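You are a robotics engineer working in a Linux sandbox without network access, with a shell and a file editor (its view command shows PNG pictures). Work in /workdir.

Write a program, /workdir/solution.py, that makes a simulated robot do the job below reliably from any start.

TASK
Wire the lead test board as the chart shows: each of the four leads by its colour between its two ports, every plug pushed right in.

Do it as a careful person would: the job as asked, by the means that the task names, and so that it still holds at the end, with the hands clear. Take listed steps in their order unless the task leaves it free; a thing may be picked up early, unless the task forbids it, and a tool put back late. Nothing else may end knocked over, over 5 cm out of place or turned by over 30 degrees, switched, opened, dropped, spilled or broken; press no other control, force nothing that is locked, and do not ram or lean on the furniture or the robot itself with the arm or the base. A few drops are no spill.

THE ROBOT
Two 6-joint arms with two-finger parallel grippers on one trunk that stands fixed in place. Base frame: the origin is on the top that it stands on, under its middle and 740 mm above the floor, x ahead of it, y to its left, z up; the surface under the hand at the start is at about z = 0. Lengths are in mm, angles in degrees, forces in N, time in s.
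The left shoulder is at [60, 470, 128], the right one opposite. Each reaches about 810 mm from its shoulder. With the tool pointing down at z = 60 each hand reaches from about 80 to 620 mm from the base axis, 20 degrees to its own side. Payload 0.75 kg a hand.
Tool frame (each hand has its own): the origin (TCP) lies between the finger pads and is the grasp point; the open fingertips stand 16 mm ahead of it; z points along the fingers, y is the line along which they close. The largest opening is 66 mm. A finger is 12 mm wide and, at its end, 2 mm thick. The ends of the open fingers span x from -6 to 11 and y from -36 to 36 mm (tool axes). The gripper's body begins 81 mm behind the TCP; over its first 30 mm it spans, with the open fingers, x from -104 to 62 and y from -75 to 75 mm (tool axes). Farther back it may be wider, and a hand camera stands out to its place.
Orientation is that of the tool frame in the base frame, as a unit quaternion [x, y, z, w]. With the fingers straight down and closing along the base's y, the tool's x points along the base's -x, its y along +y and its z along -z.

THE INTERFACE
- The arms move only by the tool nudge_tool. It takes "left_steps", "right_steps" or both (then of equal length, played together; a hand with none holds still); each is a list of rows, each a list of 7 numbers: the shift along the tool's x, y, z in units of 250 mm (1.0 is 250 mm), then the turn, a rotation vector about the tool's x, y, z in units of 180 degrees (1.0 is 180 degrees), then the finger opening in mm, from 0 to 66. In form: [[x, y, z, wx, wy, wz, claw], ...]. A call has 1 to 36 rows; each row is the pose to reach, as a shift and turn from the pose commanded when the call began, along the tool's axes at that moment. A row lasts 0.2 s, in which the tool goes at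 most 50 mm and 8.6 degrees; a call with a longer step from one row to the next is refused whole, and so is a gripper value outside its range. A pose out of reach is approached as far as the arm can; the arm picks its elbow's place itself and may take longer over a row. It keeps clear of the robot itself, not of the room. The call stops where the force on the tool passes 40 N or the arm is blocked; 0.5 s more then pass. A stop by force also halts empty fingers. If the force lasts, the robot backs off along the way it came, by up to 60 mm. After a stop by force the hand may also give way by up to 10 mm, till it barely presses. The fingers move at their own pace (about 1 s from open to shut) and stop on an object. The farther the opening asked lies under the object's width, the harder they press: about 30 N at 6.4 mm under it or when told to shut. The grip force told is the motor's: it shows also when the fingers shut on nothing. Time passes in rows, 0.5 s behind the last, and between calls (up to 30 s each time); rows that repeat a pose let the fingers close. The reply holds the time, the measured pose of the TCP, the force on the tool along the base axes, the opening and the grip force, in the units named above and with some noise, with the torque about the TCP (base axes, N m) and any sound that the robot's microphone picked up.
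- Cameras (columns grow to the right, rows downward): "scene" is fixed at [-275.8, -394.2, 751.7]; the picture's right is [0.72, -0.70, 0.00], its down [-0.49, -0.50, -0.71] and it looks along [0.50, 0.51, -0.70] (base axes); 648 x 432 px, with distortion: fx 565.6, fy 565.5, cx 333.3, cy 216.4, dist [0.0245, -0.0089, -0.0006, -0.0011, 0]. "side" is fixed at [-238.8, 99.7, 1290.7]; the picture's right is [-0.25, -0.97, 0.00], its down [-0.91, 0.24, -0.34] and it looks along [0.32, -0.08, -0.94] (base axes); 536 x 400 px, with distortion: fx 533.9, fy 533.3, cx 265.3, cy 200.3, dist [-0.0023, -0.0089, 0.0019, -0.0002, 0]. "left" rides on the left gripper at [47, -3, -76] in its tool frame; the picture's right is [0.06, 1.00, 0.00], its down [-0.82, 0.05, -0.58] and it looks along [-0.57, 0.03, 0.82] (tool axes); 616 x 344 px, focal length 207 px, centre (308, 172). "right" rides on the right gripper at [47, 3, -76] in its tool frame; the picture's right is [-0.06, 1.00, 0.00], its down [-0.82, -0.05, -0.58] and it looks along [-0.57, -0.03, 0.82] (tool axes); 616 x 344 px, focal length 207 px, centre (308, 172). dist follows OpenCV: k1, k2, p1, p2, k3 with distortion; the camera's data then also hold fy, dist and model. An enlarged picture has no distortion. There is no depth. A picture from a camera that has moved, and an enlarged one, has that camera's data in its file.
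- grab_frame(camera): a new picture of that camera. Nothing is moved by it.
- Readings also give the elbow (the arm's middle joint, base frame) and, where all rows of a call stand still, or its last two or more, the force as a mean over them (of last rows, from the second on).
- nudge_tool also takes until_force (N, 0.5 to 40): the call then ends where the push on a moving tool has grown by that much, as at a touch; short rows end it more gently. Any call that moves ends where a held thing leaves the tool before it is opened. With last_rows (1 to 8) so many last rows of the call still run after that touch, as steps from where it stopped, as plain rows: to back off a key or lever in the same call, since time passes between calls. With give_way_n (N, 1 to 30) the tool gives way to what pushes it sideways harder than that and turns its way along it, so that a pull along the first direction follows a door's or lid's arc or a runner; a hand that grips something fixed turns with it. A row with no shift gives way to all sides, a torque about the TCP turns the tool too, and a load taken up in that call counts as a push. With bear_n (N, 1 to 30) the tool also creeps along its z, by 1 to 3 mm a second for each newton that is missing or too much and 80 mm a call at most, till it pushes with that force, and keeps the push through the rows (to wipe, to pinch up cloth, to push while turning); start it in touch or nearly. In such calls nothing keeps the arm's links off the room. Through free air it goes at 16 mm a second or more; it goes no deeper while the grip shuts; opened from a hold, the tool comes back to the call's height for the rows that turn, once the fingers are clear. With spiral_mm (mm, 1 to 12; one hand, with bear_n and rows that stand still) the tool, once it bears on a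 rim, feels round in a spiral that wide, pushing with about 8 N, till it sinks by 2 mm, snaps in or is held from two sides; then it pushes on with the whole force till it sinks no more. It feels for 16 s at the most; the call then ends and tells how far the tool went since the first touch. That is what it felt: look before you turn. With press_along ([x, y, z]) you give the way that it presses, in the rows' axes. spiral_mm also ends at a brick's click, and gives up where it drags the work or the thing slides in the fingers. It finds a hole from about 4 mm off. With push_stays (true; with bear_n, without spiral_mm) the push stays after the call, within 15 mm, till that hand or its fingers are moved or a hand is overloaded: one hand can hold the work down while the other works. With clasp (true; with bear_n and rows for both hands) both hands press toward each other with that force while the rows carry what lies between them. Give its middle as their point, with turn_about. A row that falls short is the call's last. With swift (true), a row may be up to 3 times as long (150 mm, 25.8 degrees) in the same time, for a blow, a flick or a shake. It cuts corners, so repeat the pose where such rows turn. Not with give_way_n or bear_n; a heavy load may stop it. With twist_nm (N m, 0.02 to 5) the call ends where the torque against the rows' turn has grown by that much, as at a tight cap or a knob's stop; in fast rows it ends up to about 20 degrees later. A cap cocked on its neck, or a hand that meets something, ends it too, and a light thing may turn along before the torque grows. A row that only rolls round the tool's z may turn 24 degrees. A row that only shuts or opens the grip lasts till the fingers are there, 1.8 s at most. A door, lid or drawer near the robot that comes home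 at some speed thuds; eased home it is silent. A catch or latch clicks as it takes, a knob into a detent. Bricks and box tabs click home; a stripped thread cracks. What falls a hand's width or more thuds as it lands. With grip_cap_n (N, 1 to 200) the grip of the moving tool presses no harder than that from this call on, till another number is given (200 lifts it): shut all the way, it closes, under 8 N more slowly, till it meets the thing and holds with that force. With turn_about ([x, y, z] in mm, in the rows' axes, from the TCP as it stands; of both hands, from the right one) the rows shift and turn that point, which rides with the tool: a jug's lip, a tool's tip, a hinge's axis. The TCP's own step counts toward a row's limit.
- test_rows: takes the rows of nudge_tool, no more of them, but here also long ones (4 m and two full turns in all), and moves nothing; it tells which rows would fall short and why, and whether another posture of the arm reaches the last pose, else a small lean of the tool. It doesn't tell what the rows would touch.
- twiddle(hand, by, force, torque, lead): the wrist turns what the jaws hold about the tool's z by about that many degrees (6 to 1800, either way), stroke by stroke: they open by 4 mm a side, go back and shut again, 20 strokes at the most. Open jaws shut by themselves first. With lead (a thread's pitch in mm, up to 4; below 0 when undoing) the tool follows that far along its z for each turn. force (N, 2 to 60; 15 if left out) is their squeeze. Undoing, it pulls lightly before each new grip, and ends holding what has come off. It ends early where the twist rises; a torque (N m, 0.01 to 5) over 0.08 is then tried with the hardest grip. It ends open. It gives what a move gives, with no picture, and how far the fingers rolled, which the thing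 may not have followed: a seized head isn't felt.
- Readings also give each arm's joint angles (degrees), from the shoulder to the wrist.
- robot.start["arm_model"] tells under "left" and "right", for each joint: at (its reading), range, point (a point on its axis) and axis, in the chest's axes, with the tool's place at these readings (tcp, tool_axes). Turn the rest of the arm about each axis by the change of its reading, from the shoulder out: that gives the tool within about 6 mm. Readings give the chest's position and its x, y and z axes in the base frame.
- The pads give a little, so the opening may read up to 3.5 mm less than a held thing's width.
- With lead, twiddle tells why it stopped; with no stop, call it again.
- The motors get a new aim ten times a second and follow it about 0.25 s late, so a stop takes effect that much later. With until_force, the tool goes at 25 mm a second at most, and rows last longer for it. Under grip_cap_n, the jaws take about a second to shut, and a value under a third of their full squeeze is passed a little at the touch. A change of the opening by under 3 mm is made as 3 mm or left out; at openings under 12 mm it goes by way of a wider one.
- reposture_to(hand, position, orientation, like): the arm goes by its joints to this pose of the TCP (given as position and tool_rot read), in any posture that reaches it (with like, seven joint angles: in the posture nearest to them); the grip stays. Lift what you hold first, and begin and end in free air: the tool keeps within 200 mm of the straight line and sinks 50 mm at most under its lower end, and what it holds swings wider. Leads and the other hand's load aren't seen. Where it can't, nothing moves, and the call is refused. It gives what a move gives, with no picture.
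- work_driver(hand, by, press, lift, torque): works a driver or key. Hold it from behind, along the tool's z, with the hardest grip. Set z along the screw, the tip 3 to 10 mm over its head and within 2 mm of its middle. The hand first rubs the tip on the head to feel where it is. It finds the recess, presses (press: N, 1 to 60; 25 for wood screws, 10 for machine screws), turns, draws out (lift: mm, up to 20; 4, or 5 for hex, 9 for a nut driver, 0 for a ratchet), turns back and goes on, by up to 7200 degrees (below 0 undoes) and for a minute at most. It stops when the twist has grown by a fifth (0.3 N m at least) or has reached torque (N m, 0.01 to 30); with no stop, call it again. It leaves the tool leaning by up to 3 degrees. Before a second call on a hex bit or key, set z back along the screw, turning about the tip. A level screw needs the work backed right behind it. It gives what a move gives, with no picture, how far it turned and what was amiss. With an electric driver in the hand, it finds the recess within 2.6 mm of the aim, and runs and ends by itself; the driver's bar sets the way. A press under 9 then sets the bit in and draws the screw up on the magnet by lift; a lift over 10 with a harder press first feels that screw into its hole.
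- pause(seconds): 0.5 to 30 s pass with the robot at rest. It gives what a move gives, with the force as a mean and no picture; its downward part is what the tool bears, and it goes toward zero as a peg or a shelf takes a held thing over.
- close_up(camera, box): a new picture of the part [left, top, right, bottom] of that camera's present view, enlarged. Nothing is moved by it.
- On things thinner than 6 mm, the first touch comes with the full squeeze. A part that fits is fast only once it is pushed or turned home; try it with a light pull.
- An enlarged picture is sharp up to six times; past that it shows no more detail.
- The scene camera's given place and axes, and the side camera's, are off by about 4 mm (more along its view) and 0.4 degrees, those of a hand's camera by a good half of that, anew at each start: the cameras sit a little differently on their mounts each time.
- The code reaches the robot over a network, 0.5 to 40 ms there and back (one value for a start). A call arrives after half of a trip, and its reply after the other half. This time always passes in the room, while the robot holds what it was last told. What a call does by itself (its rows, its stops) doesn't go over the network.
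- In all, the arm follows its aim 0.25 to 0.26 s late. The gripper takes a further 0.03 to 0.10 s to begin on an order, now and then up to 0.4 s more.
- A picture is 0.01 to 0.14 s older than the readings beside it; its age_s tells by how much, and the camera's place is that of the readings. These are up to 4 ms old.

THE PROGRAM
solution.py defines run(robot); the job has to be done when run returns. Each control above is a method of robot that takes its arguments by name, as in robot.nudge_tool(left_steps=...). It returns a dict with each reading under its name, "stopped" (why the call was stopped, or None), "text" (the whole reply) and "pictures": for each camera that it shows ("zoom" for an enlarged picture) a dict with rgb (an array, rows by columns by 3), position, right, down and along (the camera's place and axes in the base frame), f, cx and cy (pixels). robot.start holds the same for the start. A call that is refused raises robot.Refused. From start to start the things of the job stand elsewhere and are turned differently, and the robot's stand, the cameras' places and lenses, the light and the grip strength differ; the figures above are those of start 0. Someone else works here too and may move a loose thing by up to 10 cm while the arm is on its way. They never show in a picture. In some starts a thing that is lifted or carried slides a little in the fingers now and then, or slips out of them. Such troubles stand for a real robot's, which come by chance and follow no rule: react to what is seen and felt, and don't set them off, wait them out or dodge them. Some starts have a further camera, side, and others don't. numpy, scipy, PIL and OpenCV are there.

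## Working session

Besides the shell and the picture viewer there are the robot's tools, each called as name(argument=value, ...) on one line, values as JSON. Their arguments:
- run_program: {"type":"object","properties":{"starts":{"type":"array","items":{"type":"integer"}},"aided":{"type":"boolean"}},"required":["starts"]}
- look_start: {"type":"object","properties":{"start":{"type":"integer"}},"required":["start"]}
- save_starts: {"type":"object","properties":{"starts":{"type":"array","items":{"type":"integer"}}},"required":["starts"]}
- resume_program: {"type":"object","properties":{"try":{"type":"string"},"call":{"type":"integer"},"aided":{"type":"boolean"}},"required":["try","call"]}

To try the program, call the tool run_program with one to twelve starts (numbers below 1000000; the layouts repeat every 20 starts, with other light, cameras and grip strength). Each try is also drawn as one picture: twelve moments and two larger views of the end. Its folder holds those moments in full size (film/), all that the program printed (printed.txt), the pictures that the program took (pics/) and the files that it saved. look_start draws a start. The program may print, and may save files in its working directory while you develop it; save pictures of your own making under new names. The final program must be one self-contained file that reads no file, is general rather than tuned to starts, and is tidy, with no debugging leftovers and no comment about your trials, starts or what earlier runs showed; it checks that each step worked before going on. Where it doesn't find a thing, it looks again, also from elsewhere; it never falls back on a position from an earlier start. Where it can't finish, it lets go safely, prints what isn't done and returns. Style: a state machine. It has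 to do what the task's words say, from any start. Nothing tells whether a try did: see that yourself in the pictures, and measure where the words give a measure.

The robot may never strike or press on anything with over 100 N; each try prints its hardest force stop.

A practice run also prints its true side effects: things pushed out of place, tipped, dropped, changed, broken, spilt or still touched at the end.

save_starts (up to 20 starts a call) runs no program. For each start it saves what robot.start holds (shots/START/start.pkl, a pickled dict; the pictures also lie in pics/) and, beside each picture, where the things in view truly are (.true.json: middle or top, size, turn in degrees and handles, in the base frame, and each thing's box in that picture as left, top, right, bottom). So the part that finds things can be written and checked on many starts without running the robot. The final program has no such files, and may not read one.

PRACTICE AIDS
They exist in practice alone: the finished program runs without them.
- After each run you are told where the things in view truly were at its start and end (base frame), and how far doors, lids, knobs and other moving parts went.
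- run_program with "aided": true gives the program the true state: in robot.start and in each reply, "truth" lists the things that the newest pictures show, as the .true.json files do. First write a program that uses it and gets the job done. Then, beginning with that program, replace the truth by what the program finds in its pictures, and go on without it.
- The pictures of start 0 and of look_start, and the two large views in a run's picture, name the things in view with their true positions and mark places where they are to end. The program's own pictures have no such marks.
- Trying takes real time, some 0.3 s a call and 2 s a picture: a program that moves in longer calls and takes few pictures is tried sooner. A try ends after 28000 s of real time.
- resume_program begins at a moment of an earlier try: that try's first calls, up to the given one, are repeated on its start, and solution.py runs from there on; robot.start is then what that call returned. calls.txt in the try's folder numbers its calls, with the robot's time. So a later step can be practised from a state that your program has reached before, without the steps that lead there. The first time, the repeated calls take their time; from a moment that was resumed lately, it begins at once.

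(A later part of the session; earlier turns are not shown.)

```bash
cd /workdir/runs/033_start520; sed -n '/^\[6[0-9]\]/,/^\[100\]/p' log.txt | cut -c1-200 | head -80; echo ......; sed -n '/^\[44[0-9]\]/,$p' log.txt | cut -c1-200
```

```text
[60]     push 17.50 [11.56  0.78  0.51] [-30.8 -12.4  -2. ] 23.60
[61]     push 20 [12.89  1.14  0.72] [-32.1 -13.6  -2.6] 22.50
[62]     push 22 [16.02  0.87  1.49] [-32.3 -11.2  -3.3] 21.50
[64]     held True [-4.03 -0.16 -2.04] [ 0.    1.87 -0.62] 0.78 0.80 3.46
[65] == push -> RELEASE  t=83.9
[67] == release -> CHECK_SEAT  t=88.0
[72]     port SPEAKER AUX [-3.25 -0.04 -0.07] [ 0.    0.61 -0.65] 0.92
[75]     port SPEAKER AUX [-3.2   0.36 -0.03] [-0.   -0.08 -0.63] 0.94
[75] == check_seat -> HOLD_BOARD  t=96.8
[79] == hold_board -> PUSH_HOME [ 93.52 -97.32  85.71] F [ 2.7 -5.5 21.8] t=104.7
[84]     lower True [-0.09  0.07 -0.05]
[86]     push 5 [10.31  1.12 -0.1 ] [-5.8  3.5  0.8] 20.70
[87]     push 10 [10.51  1.63 -0.08] [-12.3   2.4  -0.5] 21.20
[88]     push 15 [12.53  1.47  1.36] [-14.3   0.9  -5. ] 20.60
[89]   robot:  ['heard: snap']
[89]     push 19 [14.84  1.78  1.91] [-31.  -10.8  -1.2] 20.30
[90]     push 14 [14.96  2.27  0.58] [-27.3  -9.5   0.2] 20.40
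[91] == push_home -> RELEASE  t=119.1
[93] == release -> CHECK_SEAT  t=122.9
[98]     port SPEAKER AUX [ 0.94 -0.11  0.02] [-0.    0.67 -0.26] 0.95
[98] == check_seat -> CHOOSE  t=129.9
[98] == choose -> APPROACH PHONE DOCK AUDIO green jack (-34,-70,14) 90 m0.99 right direct=True [-34. -74.  27.] z[ 0.    0.34 -0.94] t=129.9
[103]     measured green jack (-34,-70,14) 90 m0.88
[103] == approach -> GRASP PHONE DOCK AUDIO green jack (-34,-70,14) 90 m0.88 right direct=True [-34. -74.  27.] z[ 0.    0.34 -0.94] t=135.4
[105]     lower True [-0.08 -0.27  0.36]
[107] == grasp -> CARRY w 10.4 grip 33.0 t=142.7
[110] == carry -> HOLD_BOARD  t=149.3
[114] == hold_board -> AIM [ 91.18  68.45 103.69] F [-1.7 -1.4 26.7] t=156.3
[116]     held True [ 0.83 -0.11 -0.45] [-0.    0.44 -0.1 ] 0.78 0.78 0.47
[119]     touch [ 1.12 -0.06  1.95]
[121]     touch [ 1.64 -0.93  0.45]
[122]     push 6 [2.66 0.02 0.27] [-10.4  -9.6  -2.9] 23.60
[123]     push 9 [5.02 0.21 0.39] [-11.1  -6.4  -4.2] 24.60
[124]     push 12 [8.34 0.27 1.78] [-16.6 -10.2  -2.9] 24.70
[124] == aim -> PUSH  t=166.3
[125]     push 15 [9.09 1.06 1.74] [-25.3 -14.8  -0.3] 22.90
[126]     push 17.50 [9.78 0.98 1.62] [-22.9  -6.3   1.9] 24.10
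[127]     push 20 [10.09  1.06  1.62] [-27.3  -8.6   0.3] 23.30
[128]     push 22 [11.    1.33  1.53] [-32.2 -13.7  -2.3] 23.40
[130]     held True [ 0.21 -0.22 -1.48] [-0.    2.86 -0.56] 0.76 0.77 1.94
[131] == push -> AIM  t=170.9
[133]     held True [ 0.27 -0.03 -2.05] [-0.    4.33  0.18] 0.72 0.74 2.94
[136]     touch [ 1.83 -1.17  1.44]
[138]     touch [2.51 1.12 0.79]
[139]     push 6 [4.72 0.22 0.52] [-9.1 -7.3 -2.4] 22.90
[140]     push 9 [8.52 0.45 0.54] [-10.8  -8.3  -3.2] 24.00
[141]     push 12 [10.    0.91  0.44] [-17.8 -11.2  -2.2] 22.80
[141] == aim -> PUSH  t=181.8
[142]     push 15 [11.18  1.31  0.47] [-17.9   0.4   0. ] 22.60
[143]     push 17.50 [11.7   1.41  0.55] [-25.9 -13.   -2.4] 23.10
[144]   robot:  ['heard: snap']
[144]     push 20 [15.37  1.24  0.58] [-28.2 -16.3  -4.3] 22.30
[145]     push 14 [15.27  1.06  0.39] [-15.   -0.3  -9.9] 22.30
[146] == push -> RELEASE  t=186.6
[148] == release -> CHECK_SEAT  t=190.5
[153]     port PHONE DOCK AUDIO [ 0.54 -0.03 -0.  ] [ 0.    1.15 -0.12] 0.89
[153] == check_seat -> CHOOSE  t=196.4
[153] == choose -> APPROACH SPEAKER POWER blue narrow (10,68,13) -90 m0.94 left direct=False [ 8. 68. 27.] z[ 0.12 -0.1  -0.99] t=196.4
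[159]     measured blue narrow (11,68,13) -90 m0.84
[159] == approach -> GRASP SPEAKER POWER blue narrow (11,68,13) -90 m0.84 left direct=False [ 9. 67. 27.] z[ 0.12 -0.1  -0.99] t=204.3
[161]     lower True [-0.17  0.91 -0.37]
[163] == grasp -> SET_DOWN w 12.9 grip 33.2 t=211.5
[164]     held True [-0.43 -0.08  3.67] [ -0.19 -14.93  -0.41] 0.82 0.84 1.65
[170] == set_down -> CHOOSE blue narrow (0,-50,13) -75 m0.70 t=221.3
[170] == choose -> APPROACH SPEAKER POWER blue narrow (0,-50,13) -75 m0.70 right direct=True [ -1. -46.  27.] z[ 0.09 -0.33 -0.94] t=221.3
[176]     measured blue narrow (-2,-49,13) -75 m0.96
[176] == approach -> GRASP SPEAKER POWER blue narrow (-2,-49,13) -75 m0.96 right direct=True [ -3. -45.  27.] z[ 0.09 -0.33 -0.94] t=229.2
[178]     lower True [ 0.35  0.44 -0.01]
[180] == grasp -> CARRY w 12.7 grip 33.1 t=236.6
[183] == carry -> HOLD_BOARD  t=242.6
[189] == hold_board -> AIM [ 91.19 -42.33  85.74] F [-1.4 -1.4 25.4] t=252.1
[191]     held True [ 0.43 -0.2  -0.23] [ 0.06  0.1  -0.5 ] 0.80 0.82 0.61
[194]     touch [0.78 0.41 0.27]
[195]     push 6 [1.8  0.54 0.43] [-11.8  -7.9  -2.8] 25.80
[196]     push 9 [2.2  0.84 0.44] [-16.4  -7.9  -2.7] 24.50
[197]     push 12 [3.64 0.8  0.34] [-19.9  -8.   -2.2] 25.20
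[197] == aim -> PUSH  t=258.8
[198]   robot:  ['heard: snap']
[198]     push 15 [7.37 0.37 0.3 ] [-19.4  -7.2  -4.7] 23.70
[199]     push 14 [7.5  0.43 0.24] [-24.  -12.5  -3.4] 24.80
......
[444]     port METER IN [-0.24  0.23  0.  ] [-0.08  1.27  0.19] 0.81
[444] == check_seat -> CHOOSE  t=585.8
[444] == choose -> INSPECT  t=585.8
[447]     port METER OUT [ 0.03  0.31 -0.04] [ 0.36  1.54 -0.59] 0.79
[447]     port METER IN [0.41 0.49 0.05] [-0.12  1.32  0.24] 0.79
[450]     port POWER PACK OUT B [-0.47  0.05 -0.02] [-0.1   2.   -0.39] 0.83
[450]     port POWER PACK OUT A [-1.74  0.56  0.04] [-0.06  2.16 -7.92] 0.83
[450] == inspect -> CHECK_SEAT  t=589.0
[453]     port POWER PACK OUT A [-1.45  0.79  0.08] [-0.07  2.06 -7.98] 0.85
[456]     port POWER PACK OUT A [-1.18  0.77 -0.15] [ 0.36  0.8  -8.78] 0.77
[456] == check_seat -> CHOOSE  t=592.0
[456] == choose -> APPROACH POWER PACK OUT A red wide (54,120,40) -9 p-1 r0 m0.70 left direct=True [ 46. 121.  54.] z[ 0.32 -0.05 -0.94] t=592.0
[461]     measured red wide (54,120,40) -9 p-1 r-1 m0.88
[461] == approach -> GRASP POWER PACK OUT A red wide (54,120,40) -9 p-1 r-1 m0.88 left direct=True [ 46. 121.  54.] z[ 0.33 -0.05 -0.94] t=595.4
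[463]     lower True [-0.53  0.54  0.18]
[464] == grasp -> HOLD_BOARD w 15.8 grip 32.9 t=600.6
[468] == hold_board -> AIM [ 92.69 -62.79  85.93] F [-0.4  0.9 23.1] t=607.6
[469]   robot:  ['heard: pop']
[470]     held True [ 5.79 -0.24 -0.96] [-0.58  2.58 -0.65] 0.83 0.85 1.79
[473]     touch [ 1.49 -0.91 -0.69]
[474]     push 6 [ 2.5  -0.53 -0.39] [-6.7  3.3 -9.2] 25.90
[475]     push 9 [ 2.96 -0.45 -0.37] [-7.9 -7.5 -2.8] 24.00
[476]     push 12 [ 4.52 -0.   -0.3 ] [-12.7   3.2  -5.2] 23.60
[476] == aim -> PUSH  t=616.0
[477]     push 15 [ 7.22 -0.11  0.07] [-14.3   4.4  -3.2] 25.60
[478]   robot:  ['heard: snap']
[478]     push 17.50 [ 9.85 -0.21  0.35] [-20.9   3.9  -4.5] 23.00
[479]     push 14 [ 9.83 -0.23  0.33] [-20.    2.4   0.5] 22.50
[480] == push -> RELEASE  t=619.7
[482] == release -> CHECK_SEAT  t=623.6
[487]     port POWER PACK OUT A [-0.4   0.39  0.03] [ 0.03  2.02 -0.21] 0.78
[487] == check_seat -> CHOOSE  t=629.8
[487] == choose -> INSPECT  t=629.8
[490]     port METER OUT [-0.37  0.39 -0.06] [ 0.37  1.5  -0.46] 0.75
[490]     port METER IN [0.02 0.27 0.02] [-0.26  0.82  1.22] 0.75
[493]     port POWER PACK OUT B [ 0.29  0.17 -0.02] [-0.07  1.77 -0.19] 0.79
[493]     port POWER PACK OUT A [0.19 0.37 0.03] [-0.15  1.75 -0.14] 0.79
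[497]     port PHONE DOCK AUDIO [ 0.19  0.3  -0.03] [-0.    0.24  0.39] 0.89
[497]     port PHONE DOCK POWER [-0.15  0.63  0.06] [ 0.    0.7  -0.63] 0.89
[500]     port SPEAKER POWER [ 0.84 -0.3  -0.02] [ 0.22 -0.46 -0.96] 0.93
[500]     port SPEAKER AUX [ 0.62 -0.29  0.04] [-0.    0.5  -0.67] 0.93
[500] == inspect -> FINISH  t=641.0
[501] == finish -> DONE  t=642.8
[501] cpu 35.03 {'approach POWER PACK OUT A': 4, 'set down POWER PACK OUT A': 2}
```

```bash
cd /workdir/runs/033_start517; grep -n -i "stop\|force" log.txt | cut -c1-250 | head; grep -n -i "force\b.*pass\|stopped" calls.txt | head; head -5 calls.txt
```

```text
125:[250]   robot: stopped in row 2 (left hand): the force on the tool passed its limit at 40 N (the readings are from after the stop); the commanded pose is n ['heard: snap']
1 0.0 s grab_frame
2 3.0 s close_up
3 4.8 s nudge_tool
4 4.8 s grab_frame
5 6.5 s nudge_tool
```

```bash
cd /workdir/dev; cat p_task.py
```

```text
# ---------------------------------------------------------------- the job

State = Enum("State", "FIND_BOARD CALIBRATE READ_CHART SURVEY CHOOSE APPROACH GRASP SET_DOWN CARRY "
                      "HOLD_BOARD AIM PUSH PUSH_HOME RELEASE CHECK_SEAT INSPECT FINISH DONE")
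BOARD_HELD = (State.AIM, State.PUSH, State.PUSH_HOME, State.RELEASE)

# Poses (x, y, z, yaw, tilt) of the left hand on the board; the right hand's are their mirror images.
PARKED = (-70, 320, 150, 0, 20)
CALIBRATION_VIEWS = ((-70, 150, 150, 0, 20), (-50, 110, 90, -15, 20), (-40, 100, 80, -55, 25), (-20, 170, 70, 10, 20))
SURVEY_VIEWS = ((-105, 45, 165, 0, 3), (-15, 90, 140, -10, 0), (-105, 190, 165, 0, 3), (-15, 240, 140, 0, 0),
                (-190, 120, 165, -20, -5), (-50, 20, 120, -60, 5), (-105, 320, 165, 0, 3), (-190, 250, 165, 0, -5))
CHART_VIEWS = ((-30, 130, 330, -20, 58), (-60, 190, 290, -25, 66), (-20, 90, 330, -12, 52))

FIRM_HOLD, WEAK_HOLD = 21.0, 11.0            # N as read, with the joints' friction in it
ENTRY_FORCES, SEATING_FORCES, SHOULDER_FORCES = (6, 9, 12), (15, 17.5, 20, 22), (5, 10, 15, 19, 23, 27)
SETTLING_FORCE = 14
SEATED_DEPTH, SNAPPED_DEPTH = -0.7, -1.5    # mm from the seat as pictures measure it: in general, and just after a snap
MOST_TRIES = {"search": 3, "approach": 16, "stroke": 45, "push home": 5, "hold": 3}
MOST_INSPECTIONS, MOST_ROUNDS, MOST_FAULTS = 5, 2, 4


def view_pose(arm, view):
    x, y, z, yaw, tilt = view
    return hand_pose(x, arm.sign * y, z, arm.sign * yaw, tilt)


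class Job:
    """The state machine: each state is the method of its name, and gives the next state."""

    def __init__(self, robot):
        self.robot = robot
        self.fixed_cameras = [camera for camera in ("scene", "side") if camera in robot.start["pictures"]]
        self.rig = self.layout = self.scene_board = None
        self.chart = {}                     # port: colour
        self.tries, self.given_up = Counter(), set()
        self.latched = set()                # ports whose plug was heard to snap in
        self.inspections = self.rounds = self.faults = 0
        self.port = self.plug = self.plan = self.arm = None
        self.held = self.grasped = None     # the plug in the camera's frame: as last seen, and as it was taken
        self.holder = None                  # the arm that holds the board down
        self.last_place = None              # where the plug that is looked for last was
        self.standing = None                # the plug's pose from its seat, if it isn't right in

    def run(self, state=State.FIND_BOARD):
        while state is not State.DONE:
            try:
                if self.holder and state not in BOARD_HELD:
                    self.park(self.holder)
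                state = getattr(self, state.name.lower())()
            except (self.robot.Refused, ValueError, cv2.error) as error:
                print(f"{state.name} broke off: {error}")
                state = self.after_fault(state)
        left = [port.name for port in PORTS if not self.layout or port not in self.layout.seated]
        print("Not done: " + ", ".join(left) if left else "All eight plugs are in as the chart shows.")

    def after_fault(self, state):
        """One of the first states is begun again; later on, the plug is let go safely and the choice made anew."""
        self.faults += 1
        if self.faults > MOST_FAULTS:
            return State.DONE if state is State.FINISH else State.FINISH
        if not self.chart or state is State.FINISH:
            return state
        if self.held is None:
            return State.CHOOSE
        return State.RELEASE if self.in_port() else State.SET_DOWN

    # -- helpers

    @property
    def shape(self):
        return SHAPES[self.port.kind]

    def open_ports(self):
        return [port for port in PORTS if port not in self.layout.seated | self.given_up]

    def kinds(self, colour):
        return [port.kind for port in PORTS if self.chart[port] == colour and port not in self.layout.seated]

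    def plugs_for(self, port, least=0.0):
        """The best sightings of plugs that would do for this port, as many as there are such plugs."""
        colour = self.chart[port]
        plugs = [plug for plug in self.layout.lying if plug[:2] == (colour, port.kind) and plug.merit > least]
        return sorted(plugs, key=lambda plug: -plug.merit)[:self.kinds(colour).count(port.kind)]

    def count(self, what):
        self.tries[what, self.port] += 1
        return self.tries[what, self.port]

    def may_try(self, what):
        """Counts a try at the present port, and gives the port up after too many."""
        if self.count(what) > MOST_TRIES[what]:
            self.given_up.add(self.port)
        return self.port not in self.given_up

    def plan_grasp(self, plug, port):
        return self.layout.choose_grasp(plug, port, self.tries["miss", port], 7 + 6 * self.tries["set down", port])

    def before_port(self, gap, aside=(0, 0)):
        """The plug with its tip this far before the port's mouth."""
        return frame((-gap - self.shape.tip, *aside)) @ seat(self.port)

    def tip(self):
        """The held plug's tip from the port's mouth: inward, to the left, upward."""
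        return apply(inv(seat(self.port)) @ self.arm.where(self.held), [self.shape.tip, 0, 0])

    def in_port(self):
        inward, *aside = self.tip()
        return inward > -2 and np.hypot(*aside) < 4

    def holding(self):
        return self.held is not None and self.arm.width > 6

    def park(self, arm):
        """Takes a hand off the board's housings, and aside."""
        if arm is self.holder:
            self.holder = None
            arm.move([lifted(arm.where(arm.hand), 30)], arm.hand, pace=10)
            self.rig.loosen(1.5, 0.3)
            arm.move([frame((-70, 0, 10)) @ arm.where(arm.hand), view_pose(arm, PARKED)], arm.hand, 30, FULL_OPENING)
        if distance(arm.where(arm.hand), view_pose(arm, PARKED)) > 30:
            arm.travel(view_pose(arm, PARKED), arm.hand, FULL_OPENING)

    def open_and_rise(self):
        arm, self.held = self.arm, None
        arm.grip(max(arm.width, self.shape.width) + 11)
        hand = arm.where(arm.hand)
        self.last_place = hand[:2, 3]
        arm.move([frame((-3, 0, 0)) @ hand @ frame((0, 0, -25)), frame((-15, 0, 50)) @ hand], arm.hand, pace=10)

    def back_out(self):
        """Draws the plug away from the port, to be set down and taken afresh."""
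        self.arm.move([self.before_port(12), self.before_port(40)], self.held, pace=6)
        return State.SET_DOWN

    def lose_plug(self):
        self.open_and_rise()
        return State.CHOOSE

    # -- looking

    def fixed_picture(self, camera="scene"):
        return Picture(self.robot.grab_frame(camera=camera)["pictures"][camera])

    def without_plugs(self, arm, picture):
        """A copy of a hand's picture in which the seated plugs and the held one are hidden."""
        picture = copy.copy(picture)
        picture.hidden = picture.hidden.copy()
        for port in self.layout.seated:
            hide_plug(picture, SHAPES[port.kind], inv(arm.camera()) @ seat(port))
        if arm is self.arm and self.held is not None:
            hide_plug(picture, self.shape, self.held)
        return picture

    def sight(self, arm, *close_ups):
        """Takes a picture and places the arm by the board in it; if that has gone, the scene camera tells where."""
        pictures = [arm.picture(), *close_ups]
        if arm.see_board([self.without_plugs(arm, picture) for picture in pictures]) is False:
            board, fit = find_board(self.fixed_picture())
            step = step_of(inv(self.scene_board) @ board)
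            if fit.support > 0.4 and np.linalg.norm(step * [1, 1, 0, 0, 0, 300]) > 8:
                self.rig.loosen(6, 1, step)
                self.scene_board = board
            if not arm.see_board([self.without_plugs(arm, picture) for picture in pictures]):
                return None
        self.map_leads(arm, pictures[0])
        return pictures[0]

    def map_leads(self, arm, picture, colours=()):
        """Enters the cords that a picture shows in the map, and the plugs of these colours in the layout."""
        view, layout = View(self.without_plugs(arm, picture), arm.camera()), self.layout
        pixels, shown = plan_view(view)
        for colour in COLOURS:
            level = picture.sample(tint(picture, colour), pixels) * shown
            layout.cords[colour][shown] = level[shown] > (0.65 if colour == "yellow" else 0.35)
            if colour in colours and self.kinds(colour):
                for plug in layout.lying:
                    cell = cells_of(middle(plug))
                    if plug.colour == colour and middle(plug)[2] < 16 and shown[cell] and level[cell] < 0.25:
                        layout.forget(plug)
                for place in plug_places(level > LEAD_LEVELS[colour]):
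                    layout.add(best_plug([view], colour, guesses_at(place, self.kinds(colour)), FLAT_DOUBT))

    def see_held(self, picture):
        """Measures the plug in the fingers, also if it has slid there."""
        fit, slid = (fit_plug([View(picture, np.eye(4))], self.plug.colour, self.shape, self.grasped,
                              body_spread(self.shape, self.grasped, *doubt))
                     for doubt in (((1.5, 0.6, 0.6), (2, 1.5, 1.5)), ((5, 0.8, 3), (6, 12, 2))))
        if slid.merit > fit.merit + 0.05 or (fit.surprise > 4 and slid.merit > fit.merit):
            fit, self.grasped = slid, slid.pose
        if fit.support > 0.6:
            self.held = fit.pose
        return fit.support > 0.6

    def gauge(self):
        """Measures the held plug and the board from where the hand stands."""
        picture = self.arm.picture(apply(self.held, [-12, 0, 0]), 3.5)
        return self.see_held(picture) and self.sight(self.arm, picture) is not None

    def see_ports(self, arm, ports, rank=0):
        """Looks at a device; gives for each of these ports its plug's pose from the seat, or None if it has none."""
        device = ports[0].device
        views = [hand_pose(x, device.y + arm.sign * y, 95, -arm.sign * yaw, 15)
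                 for x, y, yaw in ((-15, 0, 0), (-25, 45, 25), (-30, 90, 45))]
        views.sort(key=lambda view: self.layout.strain(arm, view, FULL_OPENING))
        arm.travel(views[rank], arm.hand, FULL_OPENING)
        picture = arm.picture(apply(inv(arm.camera()), (FACE_X - 15, device.y, PORT_Z)), 3.0)
        self.sight(arm, picture)
        found = {}
        for port in ports:
            best = None
            for out, shift, turn in ((0, 0.4, 2), (-3, 0.7, 5), (-7, 0.7, 8)):
                pose = frame((out, 0, 0)) @ seat(port)
                fit = fit_plug([View(picture, arm.camera())], self.chart[port], SHAPES[port.kind], pose,
                               adjoint(pose) @ spread((2, shift, 0.7 * shift), (turn / 2, turn, turn)))
                best = fit if best is None or fit.merit > best.merit + 0.08 else best
                if best.merit > 0.8:
                    break
            found[port] = inv(seat(port)) @ best.pose if best.support > 0.55 else None
        return found

    # -- states: getting to know the place

    def find_board(self):
        for camera in 2 * self.fixed_cameras:
            board, fit = find_board(self.fixed_picture(camera))
            if fit.support > 0.4:
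                self.rig, self.scene_board = Rig(self.robot, board), board
                self.layout = Layout(self.rig.arms)
                return State.CALIBRATE
        print("The test board wasn't found.")
        return State.FINISH

    def calibrate(self):
        for arm in self.rig.arms:
            fingers, sightings = arm.see_fingers(), 0
            for view in CALIBRATION_VIEWS:
                arm.move([lifted(view_pose(arm, view), 0 if sightings else 150 - view[2])], arm.hand)
                sightings += self.sight(arm) is not None
                fingers = fingers or arm.see_fingers()
            self.park(arm)
            if not (fingers and sightings >= 2) and self.count("calibrate") < MOST_ROUNDS:
                return State.CALIBRATE
            if sightings < 2:
                print(f"The {arm.side} hand's camera doesn't make out the board.")
                return State.FINISH
        return State.READ_CHART

    def chart_views(self):
        """The chart as the fixed cameras see it, and then as the hands do from above, past their fingertips."""
        for camera in self.fixed_cameras:
            whole = Picture(self.robot.start["pictures"][camera])
            pixels = whole.project(apply(inv(whole.pose) @ self.scene_board, chart_points([[90], [310]], [-290, 320])))
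            box = np.clip([pixels.min((0, 1)), pixels.max((0, 1))], 0, [whole.width, whole.height])
            if np.diff(box, axis=0).min() > 40:
                picture = Picture(self.robot.close_up(camera=camera, box=box.ravel().tolist())["pictures"]["zoom"])
                yield View(picture, inv(self.scene_board) @ picture.pose)
        for view, arm in itertools.product(CHART_VIEWS, self.rig.arms):
            if self.layout.strain(arm, view_pose(arm, view), FULL_OPENING) < IMPOSSIBLE:
                self.park(self.rig.other(arm))
                arm.travel(view_pose(arm, view), arm.hand)
                yield View(arm.picture(apply(inv(arm.camera()), chart_points(200, 15)), 1.7), arm.camera())

    def read_chart(self):
        for view in self.chart_views():
            colours = read_chart(*view)
            if colours:
                self.chart = dict(zip(PORTS, colours))
                return State.SURVEY
        print("The chart couldn't be read.")
        return State.FINISH

    def survey(self):
        """Looks down on the board from one place after another: at first for all plugs, later for the missing one."""
        ports = [self.port] if self.port else PORTS
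        stands = [(arm, view_pose(arm, view)) for view in SURVEY_VIEWS for arm in self.rig.arms]
        if self.last_place is not None:
            stands.sort(key=lambda stand: np.linalg.norm(apply(stand[1], [-20, 0, 140])[:2] - self.last_place))
        for looks, (arm, pose) in enumerate(stands):
            if self.layout.strain(arm, pose, FULL_OPENING) < IMPOSSIBLE:
                self.park(self.rig.other(arm))
                arm.travel(pose, arm.hand, FULL_OPENING)
                self.sight(arm)
                self.map_leads(arm, arm.picture(np.array([0, -0.3, 1]), 1.7), {self.chart[port] for port in ports})
                least = 0.65 if looks < 2 else 0.45
                if all(len(self.plugs_for(port, least)) > 0 for port in ports) or (looks >= 3 and not self.port):
                    break
        return State.CHOOSE

    def lead_order(self, port):
        """A lead that is begun comes first, then those that stay on their side and lie near the devices."""
        if self.port and self.chart[port] == self.chart[self.port]:
            return -np.inf
        places = [(other, middle(plug)) for other in self.open_ports() if self.chart[other] == self.chart[port]
                  for plug in self.plugs_for(other)]
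        crossings = sum(place[1] * other.y < 0 for other, place in places)
        return 20 * crossings - max([place[0] for _, place in places], default=BOARD_HALF[0])

    def choose(self):
        """Of a lead's plugs, those that need another grip are moved first, in an order that keeps cords off plugs."""
        if not self.open_ports():
            return State.INSPECT
        colour = self.chart[min(self.open_ports(), key=self.lead_order)]
        ports = [port for port in self.open_ports() if self.chart[port] == colour]
        options = [(port, plug, self.plan_grasp(plug, port)) for port in ports for plug in self.plugs_for(port)]
        options = [option for option in options if option[2]]
        for port in ports:
            if not any(option[0] is port for option in options):
                self.port = port
                for plug in self.layout.lying:
                    if plug.colour == colour and not any(option[1] is plug for option in options):
                        self.last_place = middle(plug)[:2]
                        self.layout.forget(plug)
                return State.SURVEY if self.may_try("search") else State.CHOOSE

        def order(option):
            port, plug, plan = option
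            return plan.direct, -middle(plug)[0] if plan.direct else middle(plug)[0], -abs(port.y)

        self.port, self.plug, self.plan = min(options, key=order)
        self.arm, self.last_place = self.plan.arm, middle(self.plug)[:2]
        return State.APPROACH if self.may_try("approach") else State.CHOOSE

    # -- states: taking a plug

    def close_view(self, point):
        picture = self.arm.picture(apply(inv(self.arm.camera()), point), 2.9)
        return View(self.without_plugs(self.arm, picture), self.arm.camera())

    def approach(self):
        """Measures the plug from two places above it; if it lies otherwise than thought, the choice is made anew."""
        arm, plug, hand, layout = self.arm, self.plug, self.plan.hand, self.layout
        self.park(self.rig.other(arm))
        aside = [lifted(hand @ frame((0, 32 * side, 0)), 62) for side in (1, -1)]
        arm.travel(min(aside, key=lambda pose: layout.strain(arm, pose, 50)), arm.hand, 50)
        stopped, wide = self.rig.reply["stopped"], self.sight(arm)
        if stopped:
            self.count("miss")
            return State.CHOOSE
        views = [self.close_view(middle(plug))]
        place, seen = place_near(views[0], plug), None
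        layout.forget(plug)
        if place:
            arm.move([lifted(hand, 32)], arm.hand, 14, self.plan.width + 24)
            views.append(self.close_view((*place[:2], middle(plug)[2])))
            seen = measure_plug(views, plug, place_near(views[1], plug) or place, self.kinds(plug.colour))
        if not seen or seen.merit < 0.58:
            if seen:
                layout.mistaken.append(plug._replace(merit=min(plug.merit, 0.6)))
            self.map_leads(arm, views[-1].picture, [plug.colour])
            if wide and not seen:
                self.map_leads(arm, wide, [plug.colour])
            return State.CHOOSE
        self.map_leads(arm, views[-1].picture)
        layout.forget(seen)
        layout.lying.append(seen)
        plan = self.plan_grasp(seen, self.port) if seen.kind == plug.kind else None
        if plan and plan.arm is arm:
            change = step_of(inv(plan.hand) @ hand)
            if np.linalg.norm(change[:3]) < 16 and np.linalg.norm(change[3:]) < math.radians(30):
                self.plug, self.plan = seen, plan
                return State.GRASP
        return State.CHOOSE

    def grasp(self):
        arm, shape, plan = self.arm, self.shape, self.plan
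        opening = plan.width + GRASP_ROOMS[self.tries["miss", self.port] % 3]
        if arm.move([plan.hand @ frame((0, 0, -20))], arm.hand, 8, opening):
            down = arm.lower(plan.hand)
            in_hand = squared(shape, inv(arm.where(arm.hand)) @ self.plug.pose)
            arm.grip(0)
            if shape.height - 3 < arm.width < girth(shape, 30) + 1:
                self.held = self.grasped = arm.hand @ in_hand
                self.layout.forget(self.plug)
                if self.in_port():
                    return State.HOLD_BOARD
                arm.move([lifted(arm.where(self.held), 40)], self.held, pace=10)
                self.layout.cords[self.plug.colour][:] = False
                if plan.direct and down and -2.5 < arm.width - shape.width < 0.3:
                    return State.CARRY
                self.count("miss" if plan.direct else "detour")
                return State.SET_DOWN
        self.count("miss")
        self.open_and_rise()
        return State.CHOOSE

    def free_place(self):
        """Where to lay the held plug. If it sits too oddly in the fingers for any place, the usual grip is assumed."""
        arm, shape = self.arm, self.shape
        plug = self.plug._replace(pose=arm.where(self.held))
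        for held in (self.held, arm.hand @ inv(grasp_pose(shape, 20))):
            self.held = held
            place = self.layout.choose_set_down(arm, plug, inv(arm.hand) @ held, self.port)
            if place is not None:
                return place
        return lying_pose(shape, min(middle(plug)[0], 0), middle(plug)[1], heading(plug.pose))

    def set_down(self):
        """Lays the plug where a hand can take it afresh."""
        arm = self.arm
        if self.holding():
            self.gauge()
            place = self.free_place()
            arm.travel(lifted(place, 22), self.held)
        if self.holding():
            self.sight(arm)
            arm.move([lifted(place, 0.7)], self.held, pace=4)
        if not self.holding():
            return self.lose_plug()
        self.open_and_rise()
        self.layout.lying.append(self.plug._replace(pose=place, merit=0.7))
        self.count("set down")
        return State.CHOOSE

    # -- states: plugging in

    def carry(self):
        arm = self.arm
        if self.holding() and arm.travel(self.before_port(45), self.held) and self.sight(arm):
            if arm.move([self.before_port(20)], self.held, pace=10) and self.holding():
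                return State.HOLD_BOARD
        return State.SET_DOWN

    def hold_board(self):
        """The free hand presses its closed fingertips on a housing, so that the board doesn't slide."""
        arm, onward = self.rig.other(self.arm), State.PUSH_HOME if self.held is None else State.AIM
        tip = arm.hand @ frame(FINGERTIP)
        working = [seat(self.port) @ frame((-back, 0, 0)) @ grasp_pose(self.shape, 20) for back in (0, 40)]
        balls = [hand_balls(hand, 30) for hand in working + [self.arm.where(self.arm.hand)]]
        spot = self.layout.choose_hold(arm, self.port, [np.concatenate(part) for part in zip(*balls)])
        if spot is None:
            return onward
        arm.travel(frame((-70, 0, 35)) @ spot, tip, FULL_OPENING)
        self.sight(arm)
        self.holder = arm
        if arm.move([lifted(spot, 30), lifted(spot, 8)], tip, 10, opening=0):
            for depth in range(0, 9, 2):
                if not arm.press(lifted(spot, -depth), tip, np.array([0, 0, -11.0])) or arm.force[2] > FIRM_HOLD:
                    break
        self.rig.loosen(1, 0.2)
        return State.HOLD_BOARD if self.hold_again() else onward

    def hold_again(self):
        """Whether the holder hardly presses, as after a stop, and may have another try."""
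        return self.holder is not None and self.holder.force[2] < WEAK_HOLD and self.count("hold") <= MOST_TRIES["hold"]

    def push_with(self, force):
        """Pushes the held plug along the port's axis with this force."""
        depth = min(self.tip()[0] + 1, self.shape.tip + 1)
        return self.arm.press(self.before_port(-depth), self.held, np.array([force, 0, 0.0]))

    def push_till_snap(self, forces, most_depth):
        """Pushes harder step by step, till the plug snaps in or the hand goes on so far that it must be sliding."""
        for force in forces:
            if self.rig.snapped or self.tip()[0] > self.shape.tip + most_depth or not self.push_with(force):
                break
        if self.rig.snapped:
            self.push_with(SETTLING_FORCE)
        self.ease_off()

    def ease_off(self):
        self.arm.press(self.arm.where(self.held), self.held, np.zeros(3))

    def aim(self):
        """Touches the port lightly, stroke after stroke, till the tip gives way under a gentle push."""
        arm, aside = self.arm, np.array([0, -0.5])      # a pushing hand rides up a little
        face = 3.0                                      # the depth that is read where the tip meets the housing
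        for stroke in range(15):
            if not self.holding():
                return self.lose_plug()
            if self.hold_again():
                return State.HOLD_BOARD
            if not self.may_try("stroke"):
                break
            if stroke % 3 == 0:
                arm.move([self.before_port(7)], self.held, pace=5)
                if not self.gauge():
                    break
                if self.layout.strain_at_port(arm, self.port, inv(arm.hand) @ self.held) > IMPOSSIBLE:
                    break
            self.rig.snapped = False
            arm.move([self.before_port(12, aside)], self.held, pace=4)
            arm.press(self.before_port(-0.5, aside), self.held, np.array([3.0, 0, 0]))
            inward, *miss = self.tip()
            face = min(face, inward)
            if np.hypot(*miss) < 1.6 or inward > 3:
                depths = [self.push_with(force) and self.tip()[0] for force in ENTRY_FORCES]
                if depths[-1] - depths[0] > 1.1 or depths[-1] > max(4, face + 2) or self.rig.snapped:
                    return State.PUSH
                self.ease_off()
            aside = np.clip(aside - 0.4 * np.array(miss), -2, 2)
        return self.back_out()

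    def push(self):
        """Pushes the plug home. One that sticks is aimed anew; one that slides in the fingers is let go."""
        self.push_till_snap(SEATING_FORCES, 3.5)
        if self.rig.snapped or not self.holding():
            return State.RELEASE
        reckoned = self.tip()[0]
        if self.gauge() and self.tip()[0] > max(self.shape.tip - 4.5, 2.5):
            if self.tip()[0] > self.shape.tip - 1 or self.tip()[0] < reckoned - 2 or self.tries["jam", self.port]:
                return State.RELEASE
        return State.AIM if self.count("jam") % 3 else self.back_out()

    def push_home(self):
        """Takes a plug that stands out by its sleeve, and pushes on the back of its body."""
        arm, shape = self.arm, self.shape
        hand = lifted(grasp_pose(shape, 20, shift=-shape.body / 2 - 5), -1.5)
        goal = seat(self.port) @ self.standing @ hand
        self.rig.snapped = False
        if arm.travel(goal @ frame((0, 0, -28)), arm.hand, 24) and self.sight(arm) and arm.lower(goal):
            self.held = arm.hand @ inv(arm.where(arm.hand)) @ seat(self.port) @ self.standing
            arm.grip(0)
            if 3 < arm.width < 8:
                self.push_till_snap(SHOULDER_FORCES, 4.5)
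        return State.RELEASE

    def release(self):
        if self.rig.snapped:
            self.latched.add(self.port)
        self.open_and_rise()
        return State.CHECK_SEAT

    def check_seat(self):
        """A plug is in if it looks flush and has snapped; without a snap, only after two pushes on its back."""
        port, seated, self.standing = self.port, self.layout.seated, None
        firm = port in self.latched or self.tries["push home", port] >= 2
        seated.add(port)
        for rank in (0, 1):
            pose = self.see_ports(self.arm, [port], rank)[port]
            if pose is not None:
                if firm and pose[0, 3] > (SNAPPED_DEPTH if self.rig.snapped else SEATED_DEPTH):
                    return State.CHOOSE
                self.standing = pose
        seated.remove(port)
        self.latched.discard(port)
        self.last_place = np.array([FACE_X - 40, port.y])
        if self.standing is None or not self.may_try("push home"):
            return State.CHOOSE
        off = step_of(self.standing)
        if off[0] > -5 and np.linalg.norm(off[4:]) < math.radians(7) and self.tries["push home", port] % 3:
            return State.HOLD_BOARD
        self.layout.lying.append(Plug(self.chart[port], port.kind, seat(port) @ self.standing, 0.7))
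        return State.CHOOSE

    # -- states: the end

    def inspect(self):
        """Looks at every plug once more, as a cord may have pulled at it since; then takes up what was given up."""
        self.inspections, self.rig.snapped = self.inspections + 1, False
        for device in DEVICES if self.inspections <= MOST_INSPECTIONS else ():
            ports = [port for port in self.layout.seated if port.device is device]
            if ports:
                self.arm = self.rig.arms[device.y < 0]
                self.park(self.rig.other(self.arm))
                for port, pose in self.see_ports(self.arm, ports).items():
                    if pose is None or pose[0, 3] <= SEATED_DEPTH:
                        self.port = port
                        return State.CHECK_SEAT
        self.rounds += 1
        if self.given_up and self.rounds < MOST_ROUNDS:
            self.tries, self.given_up, self.layout.mistaken = Counter(), set(), []
            return State.CHOOSE
        return State.FINISH

    def finish(self):
        if self.held is not None and self.in_port():
            self.open_and_rise()
        elif self.held is not None:
            self.set_down()
        for arm in self.rig.arms if self.rig else ():
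            self.park(arm)
        return State.DONE


def run(robot):
    Job(robot).run()
```

```bash
cd /workdir/runs/033_start517; sed -n '112,135p' log.txt | cut -c1-260; echo ....; cd ../033_start504; grep -n "" log.txt | sed -n '/\[32[0-9]\]/,/\[37[0-9]\]/p' | cut -c1-260
```

```text
[228]     measured yellow barrel (-87,70,14) -90 m0.97
[228] == approach -> GRASP PHONE DOCK POWER yellow barrel (-87,70,14) -90 m0.97 left direct=True [-87.  73.  27.] z[ 0.   -0.34 -0.94] t=310.9
[230]     lower True [-0.89 -0.45  0.31]
[232] == grasp -> CARRY w 10.6 grip 31.2 t=318.0
[235] == carry -> HOLD_BOARD  t=324.6
[240] == hold_board -> AIM [  91.82 -225.89  138.51] F [-5.5 -4.6 22.4] t=331.9
[242]     held True [ 0.1   0.02 -0.15] [ 0.   -0.09 -0.26] 0.80 0.80 0.56
[245]     touch [ 3.24 -0.26 -0.5 ]
[246]     push 6 [ 4.06 -0.23  1.01] [-16.2  14.6  -7.8] 21.80
[247]     push 9 [ 6.42 -0.56  1.02] [-22.7  19.1   0.8] 21.60
[248]     push 12 [ 7.27 -0.61  0.9 ] [-27.5  20.3   0. ] 22.20
[248] == aim -> PUSH  t=338.9
[249]     push 15 [ 8.93 -0.56  0.82] [-15.   -4.   -3.2] 22.10
[250]   robot: stopped in row 2 (left hand): the force on the tool passed its limit at 40 N (the readings are from after the stop); the commanded pose is n ['heard: snap']
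[250]     push 17.50 [11.28 -0.2   0.58] [-2.   3.7 -0.6] 2.20
[251]     push 14 [11.27 -0.5   0.48] [-16.6  -2.4   7.1] 2.70
[252] == push -> RELEASE  t=342.9
[254] == release -> CHECK_SEAT  t=347.1
[259]     port PHONE DOCK POWER [ 0.17  0.17 -0.01] [-0.    2.32  0.36] 0.89
[259] == check_seat -> CHOOSE  t=352.1
[259] == choose -> APPROACH METER OUT yellow wide (-130,70,13) -90 m1.01 left direct=True [-130.   74.   27.] z[ 0.   -0.34 -0.94] t=352.1
[264]     measured yellow wide (-135,68,13) -74 m0.97
[264] == approach -> GRASP METER OUT yellow wide (-135,68,13) -74 m0.97 left direct=True [-135.   70.   27.] z[ 0.07 -0.23 -0.97] t=357.4
[266]     lower True [-1.53  0.09 -0.34]
....
158:[321]     measured red narrow (-86,-68,13) 97 m0.88
159:[321] == approach -> GRASP METER IN red narrow (-86,-68,13) 97 m0.88 right direct=False [-85. -72.  27.] z[-0.04  0.34 -0.94] t=430.4
160:[323]     lower True [ 0.42 -0.99  0.69]
161:[325] == grasp -> SET_DOWN w 12.7 grip 33.3 t=437.9
162:[326]     held True [ 2.58 -0.28 -0.56] [ 0.23  0.13 -0.65] 0.81 0.79 1.22
163:[329]     board right None
164:[332] == set_down -> CHOOSE red narrow (-120,125,13) 60 m0.70 t=447.9
165:[332] == choose -> APPROACH POWER PACK OUT A red wide (-100,50,13) 75 m0.70 left direct=True [-101.   46.   27.] z[ 0.09  0.33 -0.94] t=447.9
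166:[338]     measured red wide (-101,56,13) 53 m0.96
167:[338] == approach -> GRASP POWER PACK OUT A red wide (-101,56,13) 53 m0.96 left direct=True [-103.   53.   27.] z[ 0.21  0.27 -0.94] t=456.5
168:[342]     lower True [1.37 0.66 0.2 ]
169:[344] == grasp -> CARRY w 15.8 grip 33.0 t=467.8
170:[345]   robot: stopped in row 5 (left hand): the held thing left the tool; the commanded pose is now the measured one []
171:[345]     move short left [-79.25 -36.86  46.67]
172:[345] == carry -> SET_DOWN  t=469.8
173:[347] == set_down -> CHOOSE red narrow (-120,125,13) 60 m0.70 t=473.9
174:[347] == choose -> SURVEY POWER PACK OUT A t=473.9
175:[350] == survey -> CHOOSE ['red narrow (-122,118,13) 74 m0.99', 'red wide (-89,74,13) 53 m0.97'] t=476.2
176:[350] == choose -> APPROACH POWER PACK OUT A red wide (-89,74,13) 53 m0.97 left direct=True [-91.  71.  27.] z[ 0.21  0.27 -0.94] t=476.2
177:[355]     measured red wide (-90,72,16) 53 p-2 r-1 m0.87
178:[355] == approach -> GRASP POWER PACK OUT A red wide (-90,72,16) 53 p-2 r-1 m0.87 left direct=True [-92.  69.  30.] z[ 0.19  0.25 -0.95] t=481.2
179:[359]     lower True [ 0.64 -1.21  1.63]
180:[361] == grasp -> CARRY w 15.7 grip 33.2 t=489.9
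181:[364] == carry -> HOLD_BOARD  t=495.2
182:[370] == hold_board -> AIM [ 92.42 -61.31  85.47] F [ 0.4 -0.5 27. ] t=503.9
```

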